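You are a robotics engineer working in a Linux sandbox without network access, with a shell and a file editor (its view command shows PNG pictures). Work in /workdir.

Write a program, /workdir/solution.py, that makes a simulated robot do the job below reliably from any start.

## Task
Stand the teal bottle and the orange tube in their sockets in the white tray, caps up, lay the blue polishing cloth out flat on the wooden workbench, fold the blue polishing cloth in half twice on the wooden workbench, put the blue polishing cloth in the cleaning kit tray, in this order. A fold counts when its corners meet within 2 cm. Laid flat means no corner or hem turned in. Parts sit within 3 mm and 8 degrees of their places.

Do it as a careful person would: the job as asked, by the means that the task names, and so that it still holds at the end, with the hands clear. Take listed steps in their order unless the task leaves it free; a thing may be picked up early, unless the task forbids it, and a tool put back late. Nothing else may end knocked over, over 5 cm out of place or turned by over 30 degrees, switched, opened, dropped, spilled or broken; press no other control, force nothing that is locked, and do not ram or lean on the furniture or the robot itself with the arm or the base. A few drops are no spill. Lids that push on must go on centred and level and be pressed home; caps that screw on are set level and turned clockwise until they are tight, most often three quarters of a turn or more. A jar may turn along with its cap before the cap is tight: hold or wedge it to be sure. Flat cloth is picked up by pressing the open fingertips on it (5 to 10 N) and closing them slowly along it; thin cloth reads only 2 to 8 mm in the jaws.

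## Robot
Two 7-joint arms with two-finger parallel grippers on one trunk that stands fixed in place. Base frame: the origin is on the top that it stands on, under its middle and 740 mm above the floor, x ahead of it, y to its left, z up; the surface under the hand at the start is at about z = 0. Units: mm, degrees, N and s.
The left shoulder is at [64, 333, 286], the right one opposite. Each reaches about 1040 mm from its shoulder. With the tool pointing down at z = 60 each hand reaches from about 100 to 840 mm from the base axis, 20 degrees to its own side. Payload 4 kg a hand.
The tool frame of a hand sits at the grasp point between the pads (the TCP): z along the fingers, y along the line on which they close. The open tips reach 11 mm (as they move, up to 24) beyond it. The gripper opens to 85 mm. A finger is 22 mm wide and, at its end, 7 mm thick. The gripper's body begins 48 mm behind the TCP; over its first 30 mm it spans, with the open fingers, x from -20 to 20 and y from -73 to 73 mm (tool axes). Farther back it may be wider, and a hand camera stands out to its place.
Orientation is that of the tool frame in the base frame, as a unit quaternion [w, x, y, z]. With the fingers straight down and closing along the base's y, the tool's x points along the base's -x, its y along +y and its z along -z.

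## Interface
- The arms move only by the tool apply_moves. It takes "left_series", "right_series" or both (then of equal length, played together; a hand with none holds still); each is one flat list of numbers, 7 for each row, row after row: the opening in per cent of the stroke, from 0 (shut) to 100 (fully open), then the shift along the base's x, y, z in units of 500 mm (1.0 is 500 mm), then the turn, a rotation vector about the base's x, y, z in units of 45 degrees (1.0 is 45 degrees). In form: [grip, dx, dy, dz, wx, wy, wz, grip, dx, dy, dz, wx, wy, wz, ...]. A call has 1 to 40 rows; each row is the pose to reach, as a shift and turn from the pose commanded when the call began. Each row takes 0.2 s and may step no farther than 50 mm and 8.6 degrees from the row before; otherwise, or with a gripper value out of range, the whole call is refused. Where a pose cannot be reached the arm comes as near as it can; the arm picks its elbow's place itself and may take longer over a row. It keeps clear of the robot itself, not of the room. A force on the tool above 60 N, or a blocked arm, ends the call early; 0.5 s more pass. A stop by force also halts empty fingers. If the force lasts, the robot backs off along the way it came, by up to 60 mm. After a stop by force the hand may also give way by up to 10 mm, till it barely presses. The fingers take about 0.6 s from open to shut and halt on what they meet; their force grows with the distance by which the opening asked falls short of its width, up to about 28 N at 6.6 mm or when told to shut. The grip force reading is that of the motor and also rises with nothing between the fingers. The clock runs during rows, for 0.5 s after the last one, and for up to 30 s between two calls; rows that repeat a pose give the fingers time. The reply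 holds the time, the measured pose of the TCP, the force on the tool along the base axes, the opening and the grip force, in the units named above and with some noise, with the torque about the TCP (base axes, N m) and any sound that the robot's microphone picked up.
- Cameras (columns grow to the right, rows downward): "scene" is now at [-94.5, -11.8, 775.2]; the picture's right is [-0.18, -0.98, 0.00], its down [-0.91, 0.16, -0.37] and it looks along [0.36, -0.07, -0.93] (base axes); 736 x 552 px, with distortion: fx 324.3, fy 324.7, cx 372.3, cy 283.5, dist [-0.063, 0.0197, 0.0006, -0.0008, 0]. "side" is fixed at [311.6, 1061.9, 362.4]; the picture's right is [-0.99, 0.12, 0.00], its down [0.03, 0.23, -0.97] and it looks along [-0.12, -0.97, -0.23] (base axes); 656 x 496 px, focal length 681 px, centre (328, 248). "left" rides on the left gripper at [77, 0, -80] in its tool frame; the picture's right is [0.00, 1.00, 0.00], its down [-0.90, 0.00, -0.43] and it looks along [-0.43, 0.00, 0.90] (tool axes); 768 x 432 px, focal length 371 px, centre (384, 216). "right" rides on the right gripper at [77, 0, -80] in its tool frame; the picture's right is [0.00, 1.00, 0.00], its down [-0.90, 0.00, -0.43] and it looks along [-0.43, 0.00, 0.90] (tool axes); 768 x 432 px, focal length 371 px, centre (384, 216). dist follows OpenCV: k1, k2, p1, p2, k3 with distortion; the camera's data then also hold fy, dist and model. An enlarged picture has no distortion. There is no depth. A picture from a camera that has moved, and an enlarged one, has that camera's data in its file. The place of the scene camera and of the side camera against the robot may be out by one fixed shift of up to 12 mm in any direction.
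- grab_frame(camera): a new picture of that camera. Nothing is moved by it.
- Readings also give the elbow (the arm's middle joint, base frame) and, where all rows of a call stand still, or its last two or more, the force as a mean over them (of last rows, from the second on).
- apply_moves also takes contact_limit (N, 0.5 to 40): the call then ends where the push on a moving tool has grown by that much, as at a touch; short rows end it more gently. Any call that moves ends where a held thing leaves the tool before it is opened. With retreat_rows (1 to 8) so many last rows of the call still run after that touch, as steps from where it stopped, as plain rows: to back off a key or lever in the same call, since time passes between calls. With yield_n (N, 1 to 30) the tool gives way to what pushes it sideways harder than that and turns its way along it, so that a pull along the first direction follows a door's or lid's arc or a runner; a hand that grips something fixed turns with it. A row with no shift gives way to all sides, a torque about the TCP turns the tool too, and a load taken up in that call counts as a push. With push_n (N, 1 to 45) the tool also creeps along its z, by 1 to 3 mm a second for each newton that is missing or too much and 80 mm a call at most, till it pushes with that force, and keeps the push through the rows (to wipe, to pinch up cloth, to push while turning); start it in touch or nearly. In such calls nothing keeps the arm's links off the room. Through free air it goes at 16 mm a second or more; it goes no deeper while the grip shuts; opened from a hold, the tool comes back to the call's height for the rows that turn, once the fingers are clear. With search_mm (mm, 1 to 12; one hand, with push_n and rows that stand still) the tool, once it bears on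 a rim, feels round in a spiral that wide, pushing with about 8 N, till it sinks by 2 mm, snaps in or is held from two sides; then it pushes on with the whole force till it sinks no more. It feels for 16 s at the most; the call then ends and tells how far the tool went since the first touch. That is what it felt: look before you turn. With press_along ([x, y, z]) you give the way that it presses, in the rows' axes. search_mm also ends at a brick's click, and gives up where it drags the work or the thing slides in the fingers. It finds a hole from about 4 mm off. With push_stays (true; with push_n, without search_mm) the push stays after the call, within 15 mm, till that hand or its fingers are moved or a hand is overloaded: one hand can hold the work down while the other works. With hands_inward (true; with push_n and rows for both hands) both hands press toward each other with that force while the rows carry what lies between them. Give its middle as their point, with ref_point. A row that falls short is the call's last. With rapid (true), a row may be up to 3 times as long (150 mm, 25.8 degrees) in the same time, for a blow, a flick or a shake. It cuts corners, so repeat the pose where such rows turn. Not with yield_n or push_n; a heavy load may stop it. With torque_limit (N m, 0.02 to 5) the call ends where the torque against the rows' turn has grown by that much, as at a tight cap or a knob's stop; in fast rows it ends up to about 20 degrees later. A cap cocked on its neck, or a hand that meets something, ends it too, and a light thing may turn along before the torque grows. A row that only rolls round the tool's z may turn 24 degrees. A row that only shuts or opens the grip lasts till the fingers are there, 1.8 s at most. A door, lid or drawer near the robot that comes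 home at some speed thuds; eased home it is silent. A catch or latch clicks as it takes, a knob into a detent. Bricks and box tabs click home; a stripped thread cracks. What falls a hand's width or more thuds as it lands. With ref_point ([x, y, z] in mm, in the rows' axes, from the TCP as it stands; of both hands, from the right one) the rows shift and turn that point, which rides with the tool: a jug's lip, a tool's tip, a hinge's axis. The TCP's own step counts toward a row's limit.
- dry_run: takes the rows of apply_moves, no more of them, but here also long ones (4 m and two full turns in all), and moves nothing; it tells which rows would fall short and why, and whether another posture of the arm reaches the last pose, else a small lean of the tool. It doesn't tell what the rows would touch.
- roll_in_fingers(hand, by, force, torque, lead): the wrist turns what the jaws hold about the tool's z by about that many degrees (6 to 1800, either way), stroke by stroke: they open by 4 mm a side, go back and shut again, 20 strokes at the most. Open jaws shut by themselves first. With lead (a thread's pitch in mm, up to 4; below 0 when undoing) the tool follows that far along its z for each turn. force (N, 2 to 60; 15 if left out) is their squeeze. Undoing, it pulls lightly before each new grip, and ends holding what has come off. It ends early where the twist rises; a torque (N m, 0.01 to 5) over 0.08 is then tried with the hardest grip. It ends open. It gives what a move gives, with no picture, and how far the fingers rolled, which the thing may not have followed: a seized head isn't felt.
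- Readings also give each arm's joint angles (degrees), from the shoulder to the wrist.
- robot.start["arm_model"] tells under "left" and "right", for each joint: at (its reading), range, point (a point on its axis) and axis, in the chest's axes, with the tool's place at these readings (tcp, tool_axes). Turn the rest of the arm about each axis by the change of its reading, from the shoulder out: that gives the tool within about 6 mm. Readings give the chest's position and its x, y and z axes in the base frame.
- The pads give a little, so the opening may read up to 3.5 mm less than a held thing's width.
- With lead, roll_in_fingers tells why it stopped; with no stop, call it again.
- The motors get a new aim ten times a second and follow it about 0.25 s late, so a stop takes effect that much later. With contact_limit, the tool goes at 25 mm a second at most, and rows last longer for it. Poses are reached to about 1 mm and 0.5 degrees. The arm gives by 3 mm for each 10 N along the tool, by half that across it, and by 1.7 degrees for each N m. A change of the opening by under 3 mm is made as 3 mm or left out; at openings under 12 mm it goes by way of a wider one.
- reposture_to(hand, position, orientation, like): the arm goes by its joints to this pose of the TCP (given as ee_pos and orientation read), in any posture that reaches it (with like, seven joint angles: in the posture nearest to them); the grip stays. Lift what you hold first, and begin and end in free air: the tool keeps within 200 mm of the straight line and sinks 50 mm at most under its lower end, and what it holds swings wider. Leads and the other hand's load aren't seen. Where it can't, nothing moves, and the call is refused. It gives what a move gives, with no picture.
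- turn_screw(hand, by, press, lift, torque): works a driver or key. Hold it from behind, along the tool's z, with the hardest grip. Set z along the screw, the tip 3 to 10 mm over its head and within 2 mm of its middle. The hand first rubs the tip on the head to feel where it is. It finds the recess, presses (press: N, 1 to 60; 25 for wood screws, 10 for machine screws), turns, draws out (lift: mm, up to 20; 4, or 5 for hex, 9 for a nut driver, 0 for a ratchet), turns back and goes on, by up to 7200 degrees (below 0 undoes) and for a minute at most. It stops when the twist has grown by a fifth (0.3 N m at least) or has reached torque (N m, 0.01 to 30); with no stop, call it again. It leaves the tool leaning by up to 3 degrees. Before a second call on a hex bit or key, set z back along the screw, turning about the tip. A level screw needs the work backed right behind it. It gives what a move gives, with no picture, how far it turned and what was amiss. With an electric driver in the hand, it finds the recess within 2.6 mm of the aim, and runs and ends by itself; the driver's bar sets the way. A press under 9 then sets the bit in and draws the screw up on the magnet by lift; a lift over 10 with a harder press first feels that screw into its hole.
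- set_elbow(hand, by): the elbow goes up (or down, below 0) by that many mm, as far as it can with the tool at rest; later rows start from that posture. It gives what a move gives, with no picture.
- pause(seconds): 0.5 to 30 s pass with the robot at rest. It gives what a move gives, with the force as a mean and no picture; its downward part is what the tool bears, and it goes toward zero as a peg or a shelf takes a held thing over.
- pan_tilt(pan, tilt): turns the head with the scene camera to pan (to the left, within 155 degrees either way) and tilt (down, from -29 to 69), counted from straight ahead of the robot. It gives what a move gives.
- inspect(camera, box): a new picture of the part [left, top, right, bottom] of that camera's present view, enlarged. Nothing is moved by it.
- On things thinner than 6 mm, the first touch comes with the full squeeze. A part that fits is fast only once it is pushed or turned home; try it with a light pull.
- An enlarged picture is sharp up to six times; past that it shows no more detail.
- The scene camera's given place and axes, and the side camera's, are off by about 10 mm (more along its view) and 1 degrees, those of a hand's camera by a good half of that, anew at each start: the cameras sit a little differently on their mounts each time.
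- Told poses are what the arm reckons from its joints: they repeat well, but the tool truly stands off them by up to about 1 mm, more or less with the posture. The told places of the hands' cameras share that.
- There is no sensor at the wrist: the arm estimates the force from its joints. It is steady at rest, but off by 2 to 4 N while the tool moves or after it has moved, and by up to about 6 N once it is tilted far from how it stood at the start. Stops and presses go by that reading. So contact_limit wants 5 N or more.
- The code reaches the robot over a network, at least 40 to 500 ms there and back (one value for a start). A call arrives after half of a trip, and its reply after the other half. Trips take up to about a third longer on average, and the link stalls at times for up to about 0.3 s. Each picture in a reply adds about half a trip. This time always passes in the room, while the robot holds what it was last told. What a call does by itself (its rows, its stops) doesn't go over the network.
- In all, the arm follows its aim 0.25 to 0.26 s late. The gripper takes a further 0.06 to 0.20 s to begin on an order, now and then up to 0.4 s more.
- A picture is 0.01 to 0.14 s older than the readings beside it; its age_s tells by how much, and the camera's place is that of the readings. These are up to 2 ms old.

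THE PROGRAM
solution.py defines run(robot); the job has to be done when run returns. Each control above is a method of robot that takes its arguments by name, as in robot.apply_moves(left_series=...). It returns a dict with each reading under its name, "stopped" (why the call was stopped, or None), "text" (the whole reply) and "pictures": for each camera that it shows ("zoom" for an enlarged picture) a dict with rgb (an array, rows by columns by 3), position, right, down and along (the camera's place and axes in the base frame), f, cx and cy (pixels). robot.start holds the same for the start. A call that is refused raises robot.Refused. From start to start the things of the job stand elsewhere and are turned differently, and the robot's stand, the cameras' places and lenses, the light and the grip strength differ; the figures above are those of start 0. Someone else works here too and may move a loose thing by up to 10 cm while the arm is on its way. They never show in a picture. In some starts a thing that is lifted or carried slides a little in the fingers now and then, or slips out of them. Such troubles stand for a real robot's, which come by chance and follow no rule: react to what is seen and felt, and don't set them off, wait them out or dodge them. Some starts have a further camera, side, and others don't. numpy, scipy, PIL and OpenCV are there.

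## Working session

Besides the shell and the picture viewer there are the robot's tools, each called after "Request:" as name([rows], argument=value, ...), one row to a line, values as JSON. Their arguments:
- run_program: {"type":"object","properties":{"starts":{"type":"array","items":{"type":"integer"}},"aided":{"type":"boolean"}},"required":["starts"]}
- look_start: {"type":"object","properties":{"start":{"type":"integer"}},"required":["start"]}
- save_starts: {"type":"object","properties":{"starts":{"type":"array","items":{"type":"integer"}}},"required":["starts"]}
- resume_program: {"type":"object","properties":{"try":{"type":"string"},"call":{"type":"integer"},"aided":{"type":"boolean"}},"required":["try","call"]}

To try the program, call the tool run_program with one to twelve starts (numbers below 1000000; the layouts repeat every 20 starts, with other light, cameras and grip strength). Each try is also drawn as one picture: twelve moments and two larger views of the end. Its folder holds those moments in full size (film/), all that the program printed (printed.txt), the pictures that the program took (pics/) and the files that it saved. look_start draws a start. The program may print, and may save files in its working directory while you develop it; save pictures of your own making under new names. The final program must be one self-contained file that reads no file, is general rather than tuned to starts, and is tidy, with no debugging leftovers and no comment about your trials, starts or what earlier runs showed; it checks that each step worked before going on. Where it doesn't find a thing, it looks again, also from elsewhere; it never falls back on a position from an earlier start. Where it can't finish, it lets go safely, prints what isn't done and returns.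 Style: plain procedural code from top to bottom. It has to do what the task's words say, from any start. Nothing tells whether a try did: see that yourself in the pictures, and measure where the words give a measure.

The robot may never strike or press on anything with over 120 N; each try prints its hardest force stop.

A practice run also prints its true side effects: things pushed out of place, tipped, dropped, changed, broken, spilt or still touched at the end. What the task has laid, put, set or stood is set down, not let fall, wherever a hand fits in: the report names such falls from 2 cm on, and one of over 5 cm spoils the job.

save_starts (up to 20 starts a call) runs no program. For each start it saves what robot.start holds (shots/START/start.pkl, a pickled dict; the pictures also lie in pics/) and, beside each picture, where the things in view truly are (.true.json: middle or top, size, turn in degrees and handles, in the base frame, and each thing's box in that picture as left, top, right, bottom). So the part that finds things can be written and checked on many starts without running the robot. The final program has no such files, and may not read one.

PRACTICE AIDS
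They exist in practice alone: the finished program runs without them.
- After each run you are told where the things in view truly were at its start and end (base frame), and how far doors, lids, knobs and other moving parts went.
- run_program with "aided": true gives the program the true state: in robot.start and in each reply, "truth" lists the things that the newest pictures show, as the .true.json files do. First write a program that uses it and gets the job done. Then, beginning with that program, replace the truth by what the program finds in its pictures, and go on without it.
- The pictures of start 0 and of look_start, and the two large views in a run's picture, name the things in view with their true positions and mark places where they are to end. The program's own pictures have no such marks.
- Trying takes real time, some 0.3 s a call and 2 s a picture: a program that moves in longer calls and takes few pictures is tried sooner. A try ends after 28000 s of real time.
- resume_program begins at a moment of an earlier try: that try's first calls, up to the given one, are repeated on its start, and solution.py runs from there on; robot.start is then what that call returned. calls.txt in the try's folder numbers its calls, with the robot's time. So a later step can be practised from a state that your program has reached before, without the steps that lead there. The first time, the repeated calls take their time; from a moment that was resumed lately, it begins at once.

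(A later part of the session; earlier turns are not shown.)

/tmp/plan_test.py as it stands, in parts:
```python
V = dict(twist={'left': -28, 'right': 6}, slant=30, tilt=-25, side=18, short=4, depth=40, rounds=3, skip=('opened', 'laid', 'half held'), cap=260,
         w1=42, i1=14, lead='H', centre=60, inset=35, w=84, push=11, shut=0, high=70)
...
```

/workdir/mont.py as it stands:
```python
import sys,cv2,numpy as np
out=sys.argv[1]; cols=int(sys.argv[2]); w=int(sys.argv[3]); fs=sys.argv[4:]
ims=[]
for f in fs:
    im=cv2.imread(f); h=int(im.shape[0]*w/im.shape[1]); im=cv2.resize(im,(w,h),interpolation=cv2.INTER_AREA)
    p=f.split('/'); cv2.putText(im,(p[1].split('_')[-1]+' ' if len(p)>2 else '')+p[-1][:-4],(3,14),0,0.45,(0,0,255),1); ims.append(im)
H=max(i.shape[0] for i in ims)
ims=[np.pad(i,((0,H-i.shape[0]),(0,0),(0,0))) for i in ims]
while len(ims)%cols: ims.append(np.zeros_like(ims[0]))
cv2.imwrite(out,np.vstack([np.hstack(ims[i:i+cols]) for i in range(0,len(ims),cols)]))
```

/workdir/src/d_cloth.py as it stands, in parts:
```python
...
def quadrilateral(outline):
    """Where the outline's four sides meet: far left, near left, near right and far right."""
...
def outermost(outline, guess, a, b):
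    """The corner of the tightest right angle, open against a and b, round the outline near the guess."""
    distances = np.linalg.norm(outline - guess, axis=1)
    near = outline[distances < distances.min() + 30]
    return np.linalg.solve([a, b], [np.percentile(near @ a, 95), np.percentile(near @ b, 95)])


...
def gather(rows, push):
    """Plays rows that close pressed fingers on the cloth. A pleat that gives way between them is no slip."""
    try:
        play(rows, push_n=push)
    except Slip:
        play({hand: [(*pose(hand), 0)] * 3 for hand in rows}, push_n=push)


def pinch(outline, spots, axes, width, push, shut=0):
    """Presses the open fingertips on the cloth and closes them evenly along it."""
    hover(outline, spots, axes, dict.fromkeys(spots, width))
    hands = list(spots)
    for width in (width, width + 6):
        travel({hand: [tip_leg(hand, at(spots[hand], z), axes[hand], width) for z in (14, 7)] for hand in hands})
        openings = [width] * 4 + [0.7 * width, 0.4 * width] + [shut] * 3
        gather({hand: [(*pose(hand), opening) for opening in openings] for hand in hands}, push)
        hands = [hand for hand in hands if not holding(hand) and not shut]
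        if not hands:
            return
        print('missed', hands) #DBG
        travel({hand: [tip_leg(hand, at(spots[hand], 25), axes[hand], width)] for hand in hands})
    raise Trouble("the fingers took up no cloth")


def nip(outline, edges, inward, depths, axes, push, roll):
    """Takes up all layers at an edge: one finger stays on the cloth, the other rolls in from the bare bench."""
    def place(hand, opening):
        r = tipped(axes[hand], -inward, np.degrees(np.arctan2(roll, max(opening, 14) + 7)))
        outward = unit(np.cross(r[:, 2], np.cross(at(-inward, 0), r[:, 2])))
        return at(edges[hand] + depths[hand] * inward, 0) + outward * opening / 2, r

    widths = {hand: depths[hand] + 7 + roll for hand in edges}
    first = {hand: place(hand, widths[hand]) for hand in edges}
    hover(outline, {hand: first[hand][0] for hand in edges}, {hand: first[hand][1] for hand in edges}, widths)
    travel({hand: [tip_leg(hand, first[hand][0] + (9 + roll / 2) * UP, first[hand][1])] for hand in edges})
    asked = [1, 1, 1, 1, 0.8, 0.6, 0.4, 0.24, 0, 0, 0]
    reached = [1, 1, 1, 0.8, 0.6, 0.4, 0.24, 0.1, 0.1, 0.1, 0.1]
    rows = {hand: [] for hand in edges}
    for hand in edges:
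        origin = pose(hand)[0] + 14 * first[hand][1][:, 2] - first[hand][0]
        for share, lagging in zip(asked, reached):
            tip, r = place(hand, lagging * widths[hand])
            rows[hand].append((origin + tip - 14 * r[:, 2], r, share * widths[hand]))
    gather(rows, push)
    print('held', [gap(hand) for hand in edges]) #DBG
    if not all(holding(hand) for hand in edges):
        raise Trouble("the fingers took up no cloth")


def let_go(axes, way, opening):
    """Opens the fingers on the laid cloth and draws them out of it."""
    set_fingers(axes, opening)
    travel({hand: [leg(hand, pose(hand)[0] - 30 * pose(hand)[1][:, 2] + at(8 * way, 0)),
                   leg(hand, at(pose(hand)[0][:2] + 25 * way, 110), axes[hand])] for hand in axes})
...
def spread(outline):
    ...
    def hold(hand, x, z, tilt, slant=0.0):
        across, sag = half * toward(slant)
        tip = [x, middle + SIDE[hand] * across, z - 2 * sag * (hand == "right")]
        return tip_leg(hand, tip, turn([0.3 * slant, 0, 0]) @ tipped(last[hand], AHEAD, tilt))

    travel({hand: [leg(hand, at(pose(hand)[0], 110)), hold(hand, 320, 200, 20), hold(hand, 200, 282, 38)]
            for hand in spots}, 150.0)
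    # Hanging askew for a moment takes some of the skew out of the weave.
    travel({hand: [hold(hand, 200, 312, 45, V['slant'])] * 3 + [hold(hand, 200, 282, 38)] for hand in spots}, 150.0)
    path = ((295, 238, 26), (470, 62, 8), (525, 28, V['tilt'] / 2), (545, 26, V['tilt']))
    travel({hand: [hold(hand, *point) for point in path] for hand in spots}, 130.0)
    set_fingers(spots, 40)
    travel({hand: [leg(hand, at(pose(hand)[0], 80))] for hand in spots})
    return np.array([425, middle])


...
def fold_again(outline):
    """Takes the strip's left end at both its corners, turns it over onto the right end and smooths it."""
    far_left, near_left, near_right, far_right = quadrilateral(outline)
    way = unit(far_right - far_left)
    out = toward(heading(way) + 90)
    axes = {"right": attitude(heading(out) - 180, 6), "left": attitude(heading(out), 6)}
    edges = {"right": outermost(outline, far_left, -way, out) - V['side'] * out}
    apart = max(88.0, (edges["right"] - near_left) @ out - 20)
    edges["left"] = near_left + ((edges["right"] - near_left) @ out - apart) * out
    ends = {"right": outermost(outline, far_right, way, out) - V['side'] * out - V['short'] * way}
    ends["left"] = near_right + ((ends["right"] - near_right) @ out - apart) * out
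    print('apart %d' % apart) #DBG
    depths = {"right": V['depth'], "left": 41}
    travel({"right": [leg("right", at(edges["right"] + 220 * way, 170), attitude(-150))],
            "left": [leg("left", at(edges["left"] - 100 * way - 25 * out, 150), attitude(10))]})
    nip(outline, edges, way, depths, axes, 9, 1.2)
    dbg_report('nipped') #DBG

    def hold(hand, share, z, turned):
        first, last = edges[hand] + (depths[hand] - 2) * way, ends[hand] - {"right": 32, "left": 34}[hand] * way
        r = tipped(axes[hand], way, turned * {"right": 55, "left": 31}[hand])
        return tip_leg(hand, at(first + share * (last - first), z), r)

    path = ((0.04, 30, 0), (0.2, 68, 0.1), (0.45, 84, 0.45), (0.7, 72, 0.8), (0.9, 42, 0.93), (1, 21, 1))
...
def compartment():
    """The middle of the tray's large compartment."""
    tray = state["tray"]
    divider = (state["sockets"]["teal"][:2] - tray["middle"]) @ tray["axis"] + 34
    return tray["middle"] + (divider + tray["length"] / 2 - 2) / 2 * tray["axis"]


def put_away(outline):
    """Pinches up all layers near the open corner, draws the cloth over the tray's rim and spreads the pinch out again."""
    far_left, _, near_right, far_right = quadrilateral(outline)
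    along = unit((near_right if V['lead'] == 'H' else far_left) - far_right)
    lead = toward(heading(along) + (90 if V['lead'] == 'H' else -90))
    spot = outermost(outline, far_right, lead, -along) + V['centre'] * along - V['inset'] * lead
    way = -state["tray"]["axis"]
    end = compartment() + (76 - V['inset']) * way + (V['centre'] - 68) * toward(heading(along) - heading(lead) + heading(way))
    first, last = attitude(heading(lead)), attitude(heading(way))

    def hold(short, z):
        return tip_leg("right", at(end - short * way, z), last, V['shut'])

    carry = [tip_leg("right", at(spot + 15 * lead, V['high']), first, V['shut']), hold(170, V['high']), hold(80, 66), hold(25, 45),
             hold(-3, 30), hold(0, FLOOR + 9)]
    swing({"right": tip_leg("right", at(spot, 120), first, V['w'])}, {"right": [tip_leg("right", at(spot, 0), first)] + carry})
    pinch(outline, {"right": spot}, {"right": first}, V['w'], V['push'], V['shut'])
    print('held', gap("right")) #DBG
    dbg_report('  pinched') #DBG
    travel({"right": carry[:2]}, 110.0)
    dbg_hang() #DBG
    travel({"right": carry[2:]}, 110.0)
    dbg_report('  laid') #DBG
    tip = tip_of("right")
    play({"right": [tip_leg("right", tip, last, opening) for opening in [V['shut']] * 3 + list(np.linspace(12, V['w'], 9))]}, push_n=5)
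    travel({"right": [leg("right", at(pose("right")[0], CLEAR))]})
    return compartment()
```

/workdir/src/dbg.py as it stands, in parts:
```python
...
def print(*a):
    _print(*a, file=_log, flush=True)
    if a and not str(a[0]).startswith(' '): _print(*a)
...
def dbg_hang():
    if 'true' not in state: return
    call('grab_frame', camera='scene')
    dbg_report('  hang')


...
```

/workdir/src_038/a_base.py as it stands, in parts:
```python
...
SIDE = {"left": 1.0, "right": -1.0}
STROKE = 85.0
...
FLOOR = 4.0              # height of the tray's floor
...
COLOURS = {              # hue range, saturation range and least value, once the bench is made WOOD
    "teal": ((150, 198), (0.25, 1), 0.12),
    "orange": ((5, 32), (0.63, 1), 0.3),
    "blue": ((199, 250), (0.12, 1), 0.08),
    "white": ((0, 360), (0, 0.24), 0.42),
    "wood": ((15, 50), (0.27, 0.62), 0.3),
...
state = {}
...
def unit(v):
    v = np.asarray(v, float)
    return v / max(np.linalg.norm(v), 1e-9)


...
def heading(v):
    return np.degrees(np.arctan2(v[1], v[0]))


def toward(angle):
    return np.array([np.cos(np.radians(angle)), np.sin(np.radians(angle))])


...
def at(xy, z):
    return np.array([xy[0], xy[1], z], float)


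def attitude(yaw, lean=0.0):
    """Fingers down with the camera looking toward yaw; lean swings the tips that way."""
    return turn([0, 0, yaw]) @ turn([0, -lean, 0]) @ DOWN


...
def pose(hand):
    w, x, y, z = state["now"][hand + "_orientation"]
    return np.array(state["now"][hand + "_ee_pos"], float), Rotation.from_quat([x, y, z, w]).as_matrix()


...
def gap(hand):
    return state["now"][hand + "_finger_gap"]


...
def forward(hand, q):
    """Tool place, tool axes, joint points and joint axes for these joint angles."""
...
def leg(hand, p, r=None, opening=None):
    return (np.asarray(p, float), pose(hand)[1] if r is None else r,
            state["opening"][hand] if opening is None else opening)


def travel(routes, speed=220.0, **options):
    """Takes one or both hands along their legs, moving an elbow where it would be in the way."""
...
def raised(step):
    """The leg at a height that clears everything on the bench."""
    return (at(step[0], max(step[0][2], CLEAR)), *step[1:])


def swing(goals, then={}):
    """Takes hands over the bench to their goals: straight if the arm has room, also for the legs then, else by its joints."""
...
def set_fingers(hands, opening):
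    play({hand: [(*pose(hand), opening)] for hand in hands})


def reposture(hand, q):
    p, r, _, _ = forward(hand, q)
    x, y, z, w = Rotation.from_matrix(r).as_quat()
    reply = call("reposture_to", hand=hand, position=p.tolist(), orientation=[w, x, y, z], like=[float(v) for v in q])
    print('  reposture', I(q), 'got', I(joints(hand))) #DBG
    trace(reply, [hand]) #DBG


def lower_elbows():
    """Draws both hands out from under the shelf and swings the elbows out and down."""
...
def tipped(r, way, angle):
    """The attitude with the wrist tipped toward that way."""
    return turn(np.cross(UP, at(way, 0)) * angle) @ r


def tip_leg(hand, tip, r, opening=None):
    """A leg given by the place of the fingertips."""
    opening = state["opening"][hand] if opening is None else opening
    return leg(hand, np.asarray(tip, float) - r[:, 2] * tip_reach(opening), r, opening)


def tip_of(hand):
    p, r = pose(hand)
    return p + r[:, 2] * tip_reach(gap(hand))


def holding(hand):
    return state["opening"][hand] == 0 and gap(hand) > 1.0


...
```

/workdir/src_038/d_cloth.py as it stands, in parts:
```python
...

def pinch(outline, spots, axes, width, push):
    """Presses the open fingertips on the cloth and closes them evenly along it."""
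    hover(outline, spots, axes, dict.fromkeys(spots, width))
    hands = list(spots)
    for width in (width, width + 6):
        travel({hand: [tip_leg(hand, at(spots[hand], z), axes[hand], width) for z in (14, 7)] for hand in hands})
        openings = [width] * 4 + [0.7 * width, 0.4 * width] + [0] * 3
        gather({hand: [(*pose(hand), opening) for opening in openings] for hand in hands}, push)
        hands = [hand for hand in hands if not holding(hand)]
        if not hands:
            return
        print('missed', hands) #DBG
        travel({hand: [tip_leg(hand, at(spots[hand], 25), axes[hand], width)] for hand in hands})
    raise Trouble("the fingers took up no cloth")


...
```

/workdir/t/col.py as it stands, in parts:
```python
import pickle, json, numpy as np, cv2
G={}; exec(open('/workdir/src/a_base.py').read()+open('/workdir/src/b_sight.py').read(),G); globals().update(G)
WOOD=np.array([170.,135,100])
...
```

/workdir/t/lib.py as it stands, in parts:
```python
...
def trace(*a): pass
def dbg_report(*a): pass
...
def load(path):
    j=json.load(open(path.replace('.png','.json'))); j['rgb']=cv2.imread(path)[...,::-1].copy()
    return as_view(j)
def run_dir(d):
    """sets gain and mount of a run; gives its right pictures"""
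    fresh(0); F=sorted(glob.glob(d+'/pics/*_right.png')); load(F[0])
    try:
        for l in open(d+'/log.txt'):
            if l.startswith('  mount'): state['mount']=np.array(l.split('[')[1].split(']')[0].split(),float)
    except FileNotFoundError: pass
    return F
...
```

View /workdir/v/a.png

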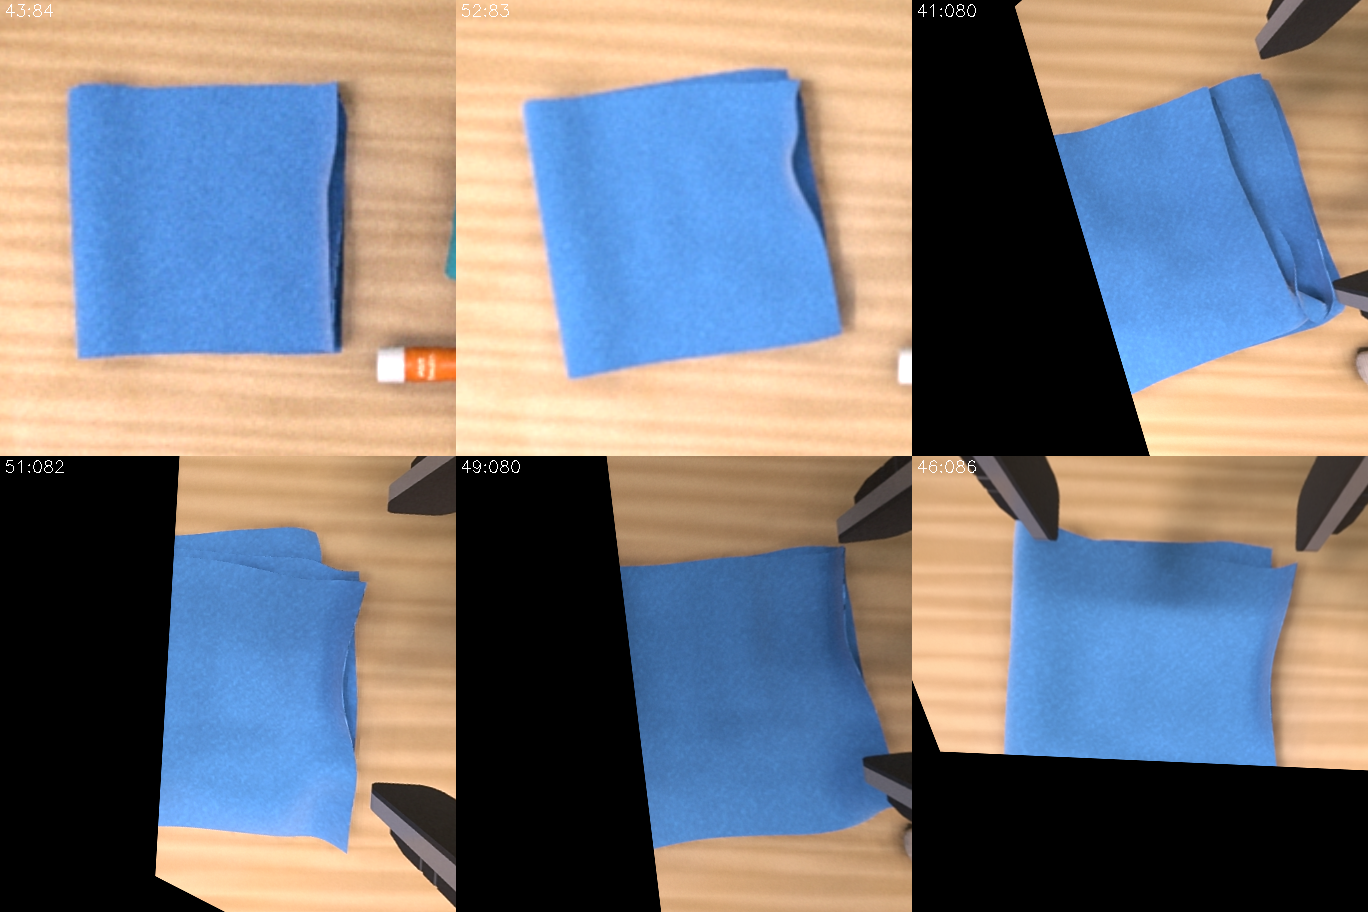

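```bash
cd /workdir; cat > t/nipv.py <<'E'
import sys,glob,re,cv2,numpy as np
ims=[]
for d in sys.argv[2:]:
    d='/workdir/runs/'+d; F=sorted(glob.glob(d+'/pics/*_right.png')); L=open(d+'/log.txt').read().splitlines()
    n=0
    for i,l in enumerate(L):
        if 'TRUTH' in l: n+=1
        if l.startswith(sys.argv[1]): break
    else: continue
    # count from the end, as survey pictures may show no cloth
    m=sum('TRUTH' in l for l in L[i:]); scene=sum(1 for f in glob.glob(d+'/pics/*_scene.png') if not f.endswith('000_scene.png'))
    F=[f for f in F if not f.endswith('000_right.png')]
    f=F[n-1] if len(F)+scene==n+m else F[len(F)-1-(m-scene)]
    im=cv2.imread(f)[235:432,264:504]; im=cv2.resize(np.clip(im*1.3,0,255).astype(np.uint8),None,fx=1.5,fy=1.5,interpolation=cv2.INTER_CUBIC)
    h=[l for l in L[:i] if l.startswith('held')][-1]
    cv2.putText(im,d[-11:]+' '+h[5:],(4,16),0,0.5,(255,255,255),1); ims.append(im)
while len(ims)%4: ims.append(0*ims[0])
cv2.imwrite('/workdir/v/a.png',np.vstack([np.hstack(ims[i:i+4]) for i in range(0,len(ims),4)]))
E
python3 t/nipv.py nipped $(cd runs; ls -d 039*) 038_start48 038_start43 038_start51 036_start49
```

```text
(no output)
```

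View /workdir/v/a.png

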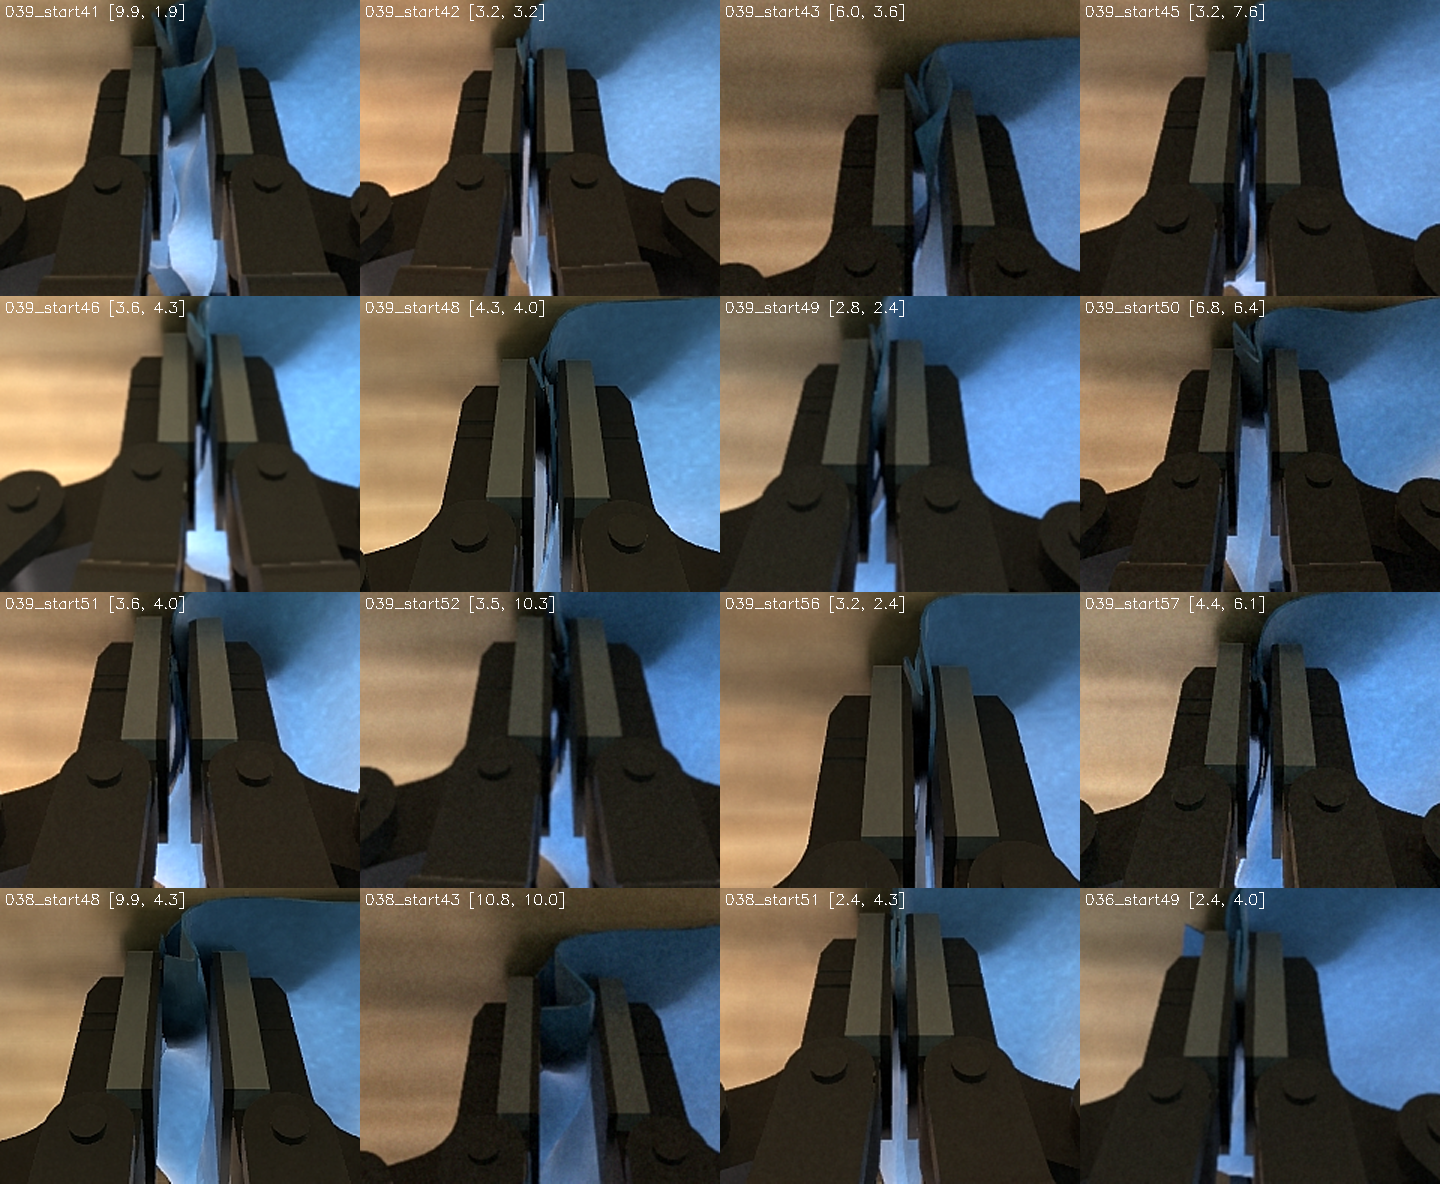

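```bash
cd /workdir; grep -n -A12 "^near" runs/039_start50/log.txt | cut -c1-170; ls runs/039_start50/pics | grep right.png | tr '\n' ' '; F=$(ls runs/039_start50/pics/*_right.png); python3 mont.py v/a.png 2 700 $(echo "$F" | sed -n '4,7p')
```

```text
45:near 304 205 284 -85
46-  elbow left -50 9 9
47-  t75 l p[448 177  82] g41.6 F[-2  1  1] el489 r p[430 -84  83] g42.4 F[ 1  0 -2] el508 
48-  PART teal m [461.0, -196.0, 16.0] -100.0 90
49-  PART orange [330.0, -205.0, 9.0] 0.0 89
50-  TRUTH [[302, 209, 2], [284, -83, 6], [565, -109, 1], [570, 176, 1]] open 0.96 top 14.0
51-  unmoved 0.019
52-  t77 l p[446 177  30] g41.6 F[-1  0  0] el460 r p[429 -84  29] g42.4 F[ 0  2 -1] el477 
53-  t81 l p[447 176  25] g2.0 F[-3  0  9] el459 r p[430 -83  25] g2.0 F[0 2 8] el476 
54-  PART teal m [461.0, -196.0, 16.0] -100.0 90
55-  PART orange [330.0, -205.0, 9.0] 0.0 89
56-  TRUTH [[319, 204, 2], [327, -91, 6], [552, -113, 1], [569, 179, 1]] open 0.84 top 24.0
57-pinched far-near L -6 (121 128) R 19 (122 102)
000_right.png 016_right.png 019_right.png 039_right.png 042_right.png 046_right.png 057_right.png 062_right.png 066_right.png 084_right.png 087_right.png 091_right.png 094_right.png 096_right.png 101_right.png 
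```

View /workdir/v/a.png

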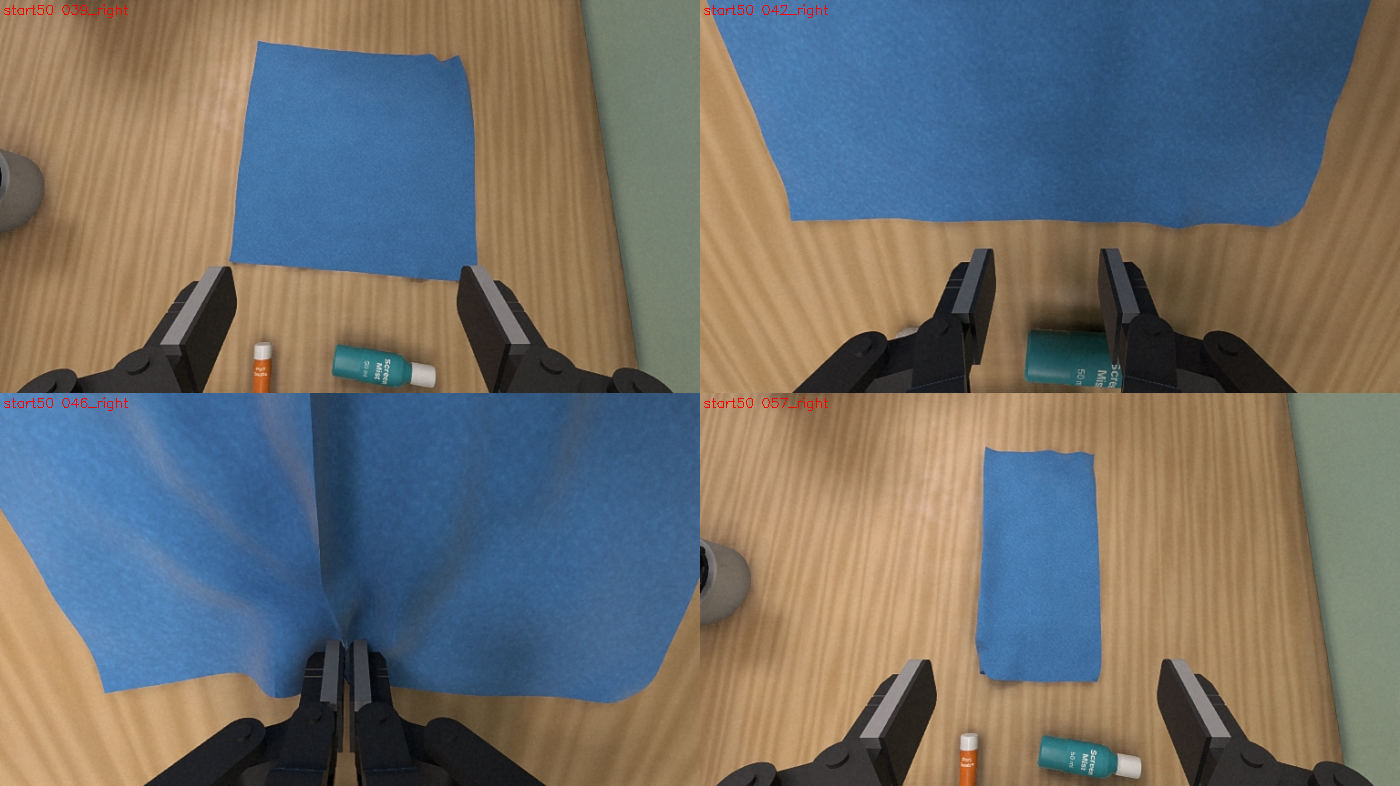

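```bash
cd /workdir; for k in 54 55; do ls runs/038_start$k/pics | grep right.png | tr '\n' ' '; echo; grep -vE "TRUTH|ring|^  t[0-9]|PART|elbow" runs/038_start$k/log.txt | cut -c1-130 | head -24; done; python3 mont.py v/a.png 4 380 $(ls runs/038_start54/pics/*_right.png | sed -n '9,24p') $(ls runs/038_start55/pics/*_right.png | sed -n '9,16p')
```

```text
000_right.png 010_right.png 012_right.png 015_right.png 017_right.png 023_right.png 027_right.png 029_right.png 034_right.png 039_right.png 044_right.png 046_right.png 053_right.png 056_right.png 059_right.png 063_right.png 068_right.png 073_right.png 078_right.png 084_right.png 
V parts
  reposture -105 15 -68 125 16 55 133 got -104 14 -67 125 15 55 134
  reposture -89 65 -121 127 52 97 133 got -89 65 -121 127 52 97 133
  reposture -105 15 -68 125 16 55 133 got -104 14 -67 125 16 55 133
  reposture -89 65 -121 127 52 97 133 got -89 65 -121 127 52 97 133
  reposture -70 52 -105 109 43 97 135 got -70 52 -105 109 43 97 135
  reposture -79 66 -103 111 61 89 30 got -80 64 -101 111 59 86 32
  mount [ 0.15 -1.94 -7.7   0.4   0.15 -0.63] [[300.4, -486.9, 27.6], [390.4, -486.9, 27.4]] 0.13
  reposture -33 58 -107 106 44 97 99 got -33 57 -106 106 44 96 100
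  part {'colour': 'orange', 'foot': array([ 329.36353535, -237.59611709]), 'axis': array([-0.00101844,  0.99999948]), 'radius': 9.
  reposture -6 62 -96 113 56 104 -17 got -7 59 -93 113 55 100 -14
  there [[0.9, 0.9], [0.0, 0.0]]
  reposture -93 74 -63 90 -2 78 113 got -93 73 -63 90 -2 79 113
left [ 0.6  0.1 -1.6]
  reposture -75 54 -108 111 43 98 137 got -75 54 -108 111 44 99 137
  tray [ 339.5 -384.1] 0.0 267 209
stands orange [0.25 1.  ]
stood orange 79.5
  reposture -33 58 -107 106 44 97 99 got -33 57 -106 106 44 96 100
  part {'colour': 'teal', 'foot': array([ 423.14854631, -202.50766342]), 'axis': array([0.95559105, 0.29469603]), 'radius': 16.189
  reposture -13 61 -75 76 45 99 -41 got -12 59 -71 76 42 97 -38
  there [[1.0, 0.9], [0.0, 0.0]]
  reposture -106 74 -67 99 4 80 112 got -106 74 -67 99 4 80 112
left [ 0.  -0.3 -0.8]
000_right.png 011_right.png 013_right.png 016_right.png 018_right.png 024_right.png 028_right.png 030_right.png 035_right.png 040_right.png 045_right.png 047_right.png 054_right.png 057_right.png 059_right.png 062_right.png 064_right.png 069_right.png 083_right.png 086_right.png 088_right.png 091_right.png 093_right.png 097_right.png 111_right.png 114_right.png 116_right.png 121_right.png 135_right.png 138_right.png 140_right.png 142_right.png 147_right.png 160_right.png 163_right.png 165_right.png 170_right.png 183_right.png 186_right.png 188_right.png 190_right.png 195_right.png 208_right.png 
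V parts
  reposture -105 15 -68 125 16 55 133 got -104 14 -66 125 15 54 134
  reposture -89 65 -121 127 52 97 133 got -89 65 -121 127 52 97 133
  reposture -105 15 -68 125 16 55 133 got -104 14 -67 125 15 55 134
  reposture -89 65 -121 127 52 97 133 got -89 65 -121 127 52 97 133
  reposture -70 52 -105 109 43 97 135 got -70 52 -105 110 43 97 135
  reposture -79 67 -103 110 61 89 30 got -80 64 -101 110 59 86 32
  mount [  3.97  -5.61 -11.12   0.     0.03  -0.65] [[300.3, -487.0, 28.9], [390.0, -487.0, 28.7]] 0.28
  reposture -33 58 -107 106 44 97 99 got -33 57 -106 106 44 96 100
  part {'colour': 'orange', 'foot': array([ 329.6663029 , -237.63496478]), 'axis': array([-0.00695536,  0.99997581]), 'radius': 9.
  reposture -6 62 -97 113 56 104 -17 got -7 58 -93 113 55 100 -14
  there [[0.85, 0.9], [0.0, 0.0]]
  reposture -93 73 -63 90 -2 79 113 got -93 73 -63 90 -2 79 114
left [-0.1  0.8 -2. ]
  reposture -76 54 -108 111 43 99 137 got -76 54 -108 111 44 99 137
  tray [ 344.8 -390.9] 1.3 270 210
stands orange [0.07 1.  ]
  reposture -35 54 -104 106 42 94 104 got -36 53 -103 106 42 93 105
  part {'colour': 'orange', 'foot': array([ 404.59603987, -436.04171178]), 'axis': array([-0.25485371, -0.96697962]), 'radius': 10
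  reposture -72 63 -101 112 61 90 -147 got -73 59 -97 111 59 85 -144
  there [[0.6, 0.65], [0.0, 0.0]]
Standing the orange part: the fingers met something on their way down
  reposture -75 54 -107 110 44 99 138 got -75 55 -108 110 44 100 138
  tray [ 340.9 -388.4] -1.3 268 209
```

View /workdir/v/a.png

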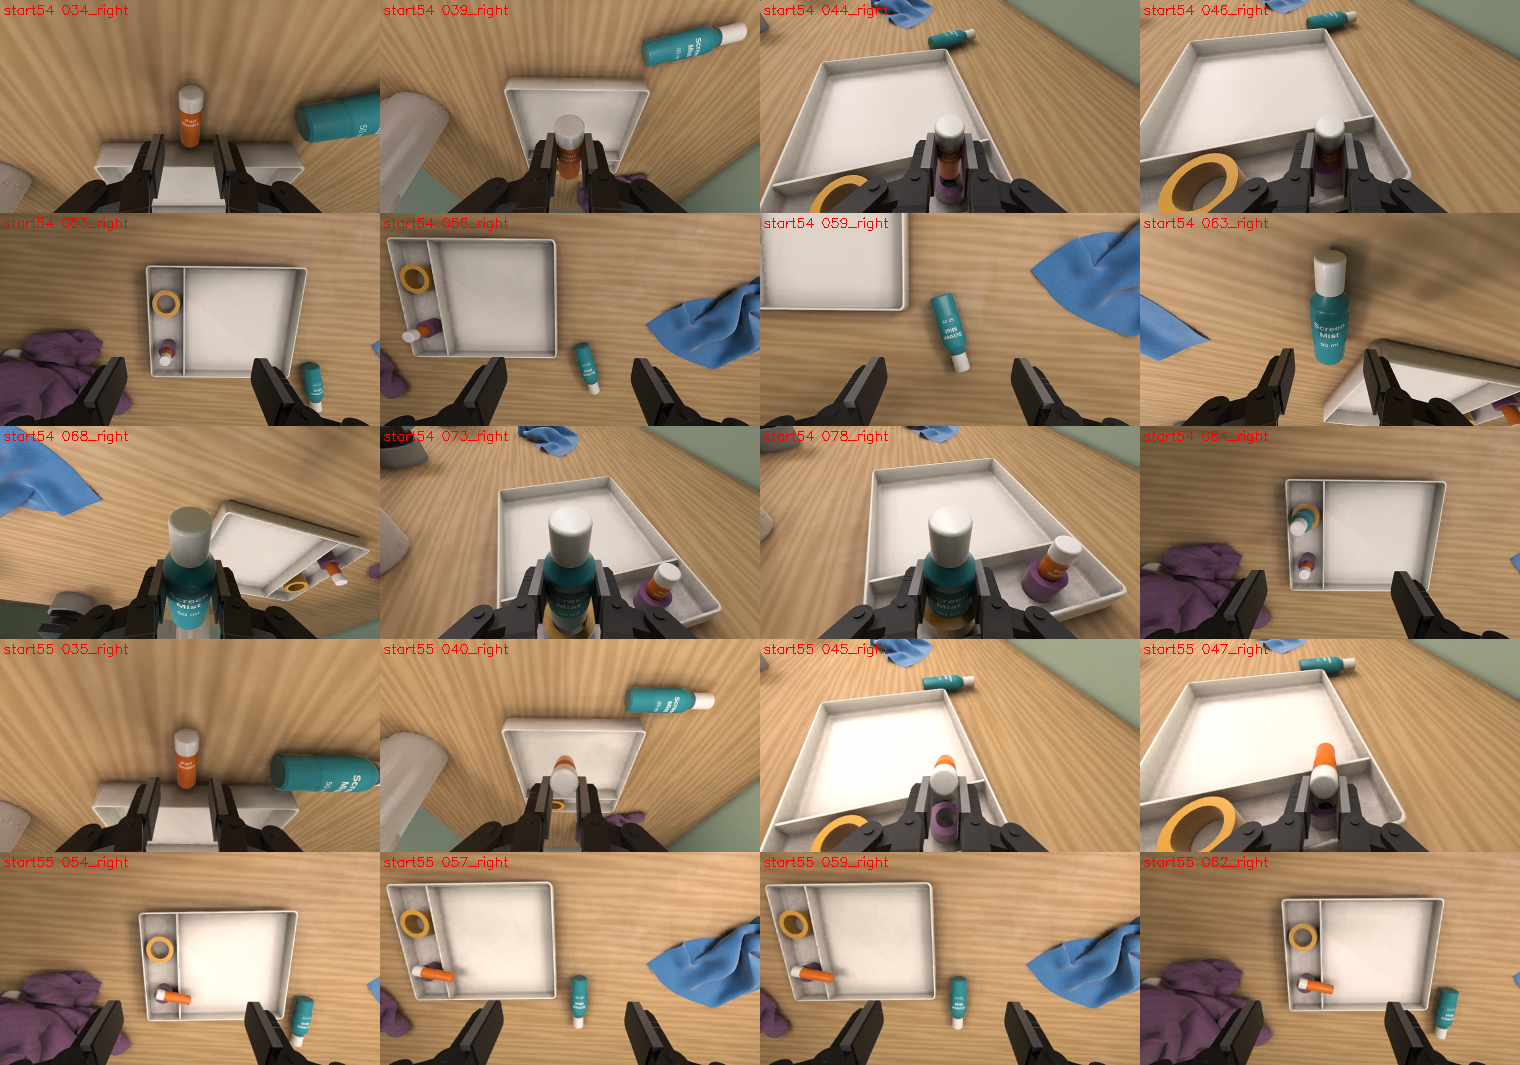

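```bash
cd /workdir; python3 - <<'E'
s=open('src/d_cloth.py').read()
i=s.index('def put_away(')
s=s[:i]+'''def put_away(outline):
    """Takes all layers at the far hem, carries the cloth hanging and lays it in the tray by drawing it forward."""
    far_left, _, _, far_right = quadrilateral(outline)
    along = unit(far_left - far_right)
    lead, way = toward(heading(along) - 90), toward(heading(state["tray"]["axis"]) - 90)
    corner = outermost(outline, far_right, lead, -along)
    hands, depth = V['hands'], V['D']
    asides = {"right": V['centre'], "left": max(V['centre'] + 92, (far_left - corner) @ along - 26)}
    edges, first, last = {}, {}, {}
    for hand in hands:
        edge = corner + asides[hand] * along
        beside = outline[(np.abs((outline - edge) @ along) < 14) & ((outline - edge) @ lead > -40)]
        edges[hand] = edge + lead * (np.percentile(beside @ lead, 80) - edge @ lead)
        lean = {"right": 2, "left": 6}[hand] * (len(hands) - 1)
        first[hand], last[hand] = (attitude(heading(v) - SIDE[hand] * 90 * (1 if len(hands) > 1 else -1), lean) for v in (lead, way))

    def lift(hand, back, z):
        return tip_leg(hand, at(edges[hand] - back * lead, z), first[hand], 0)

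    def hold(hand, short, z, tilt):
        tip = compartment() + (52 - short) * way + (asides[hand] - 70) * state["tray"]["axis"]
        return tip_leg(hand, at(tip, z), tipped(last[hand], way, tilt), 0)

    carry = {hand: [lift(hand, depth + 5, 50), lift(hand, depth + 40, 120), lift(hand, depth + 60, 168),
                    hold(hand, V['back'], 168, 25)] for hand in hands}
    path = ((V['back'], 124, 25), (75, 92, 22), (35, 55, 14), (10, 26, 5), (0, FLOOR + V['z'], V['rt']))
    lay = {hand: [hold(hand, *point) for point in path] for hand in hands}
    swing({hand: lift(hand, depth / 2, 120)[:2] + (depth + 10,) for hand in hands},
          {hand: [lift(hand, depth / 2, 0)] + carry[hand] + lay[hand] for hand in hands})
    nip(outline, edges, -lead, dict.fromkeys(hands, depth), first, 10, V['roll'], 8.5)
    dbg_report('  nipped') #DBG
    travel(carry, 140.0)
    dbg_hang() #DBG
    travel(lay, 100.0)
    dbg_report('  laid') #DBG
    set_fingers(hands, 34)
    travel({hand: [leg(hand, pose(hand)[0] - 45 * pose(hand)[1][:, 2]), raised(leg(hand, pose(hand)[0]))] for hand in hands}, 150.0)
    if "left" in hands:
        travel({"left": [leg("left", [330, 200, 190], attitude(0), STROKE)]})
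    return compartment()
'''
s=s.replace('''def pinch(outline, spots, axes, width, push, shut=0):''','''def pinch(outline, spots, axes, width, push):''')
s=s.replace('''0.4 * width] + [shut] * 3
''','''0.4 * width] + [0] * 3
''')
s=s.replace("hands = [hand for hand in hands if not holding(hand) and not shut]","hands = [hand for hand in hands if not holding(hand)]")
s=s.replace("def nip(outline, edges, inward, depths, axes, push, roll):","def nip(outline, edges, inward, depths, axes, push, roll, thickness):")
s=s.replace('''    print('held', [gap(hand) for hand in edges]) #DBG
''','''    print('held', [gap(hand) for hand in edges]) #DBG
    for _ in range(3):
        # A hem caught crosswise keeps the pads apart; it works itself upright when they bite again.
        wedged = [hand for hand in edges if gap(hand) > thickness]
        if wedged:
            gather({hand: [tip_leg(hand, tip_of(hand), pose(hand)[1], opening) for opening in (20, 20, 20, 0, 0, 0)]
                    for hand in wedged}, push / 2)
            print('chewed', [gap(hand) for hand in edges]) #DBG
''')
s=s.replace("nip(outline, edges, way, depths, axes, 9, 1.2)","nip(outline, edges, way, depths, axes, 9, 1.5, 5.5)")
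s=s.replace('''axes = {"right": attitude(heading(out) - 180, 6), "left": attitude(heading(out), 6)}''','''axes = {"right": attitude(heading(out) - 180, 2), "left": attitude(heading(out), 8)}''')
s=s.replace("apart = max(88.0,","apart = max(92.0,")
s=s.replace('''ends = {"right": outermost(outline, far_right, way, out) - V['side'] * out - V['short'] * way}
    ends["left"] = near_right + ((ends["right"] - near_right) @ out - apart) * out''','''ends = {"right": outermost(outline, far_right, way, out) - (V['side'] - 3) * out - V['short'] * way}
    ends["left"] = near_right + ((ends["right"] - near_right) @ out - apart) * out''')
s=s.replace('''{"right": 32, "left": 34}[hand]''','''{"right": 41, "left": 38}[hand]''')
s=s.replace('''    travel({hand: [hold(hand, 200, 312, 45, V['slant'])] * 3 + [hold(hand, 200, 282, 38)] for hand in spots}, 150.0)''','''    travel({hand: [hold(hand, 200, 312, 45, V['slant'])] * V['dwell'] + [hold(hand, 200, 282, 38)] for hand in spots}, 150.0)''')
open('src/d_cloth.py','w').write(s)

s=open('src/a_base.py').read()
s=s.replace('''    trace(reply, [hand]) #DBG
''','''    trace(reply, [hand]) #DBG
    if reply["stopped"]:
        raise (Slip if "left the tool" in reply["stopped"] else Trouble)(reply["stopped"])
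''')
open('src/a_base.py','w').write(s)
E
grep -h -A1 "reposture" runs/03[689]*/log.txt | grep "^  t" | grep -E "el[0-9]+ +[a-z]" | sed 's/.*el[0-9]* //' | sort | uniq -c
cat > /tmp/inhand.py <<'E'
exec(open('/workdir/t/lib.py').read())
def prof(v,colour):
    h,s,val=np.moveaxis(cv2.cvtColor(v['rgb'],cv2.COLOR_RGB2HSV),-1,0); H,S,_=COLOURS[colour]
    m=(h>=H[0])&(h<=H[1])&(s>=S[0])&(val>0.05)
    return m[150:,372:397].mean(1)>0.5
for d,col,ns in (('038_start54','orange',(39,44,46)),('038_start54','teal',(68,73,78)),('038_start55','orange',(40,45,47))):
    F=run_dir('/workdir/runs/'+d)
    for n in ns:
        p=prof(load([x for x in F if x.endswith('/%03d_right.png'%n)][0]),col); print(d[-2:],col[:2],n,''.join('#' if x else '.' for x in p[::3]))
import re
F=run_dir('/workdir/runs/038_start57')
for f in F[8:]:
    v=load(f)
    for col in ('orange','teal'):
        p=prof(v,col)
        if p.sum()>10: print(57,col[:2],f[-13:-10],''.join('#' if x else '.' for x in p[::3]))
E
python3 /tmp/inhand.py
```

```text
      1 stopped (right hand): the held thing left the tool; the commanded pose is now the measured one heard
54 or 39 ....................................................######.############.......................
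54 or 44 .....................................................#####.######.##..........................
54 or 46 .....................................................#####.###................................
54 te 68 ..............................................######################.###..##############......
54 te 73 ..............................................##############....####..##..######..............
54 te 78 ..............................................##############....####..##..######..............
55 or 40 .................................#............................................................
55 or 45 ................................##............................................................
55 or 47 ......................##############..........................................................
57 or 035 .........................#####.##..###############............................................
57 or 040 .....................................................####..#.#############....................
57 or 045 .......................................................##.##.##...............................
57 or 050 .......................................................##.##.###..............................
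57 te 062 ###########################...#############...................................................
57 te 066 ....#######################.####..###################.........................................
57 te 071 ..............................................########################..##..###############...
57 te 076 ...............................................###############....#####..##..#######..........
57 te 086 ...............................................###############....#####..##..######...........
```

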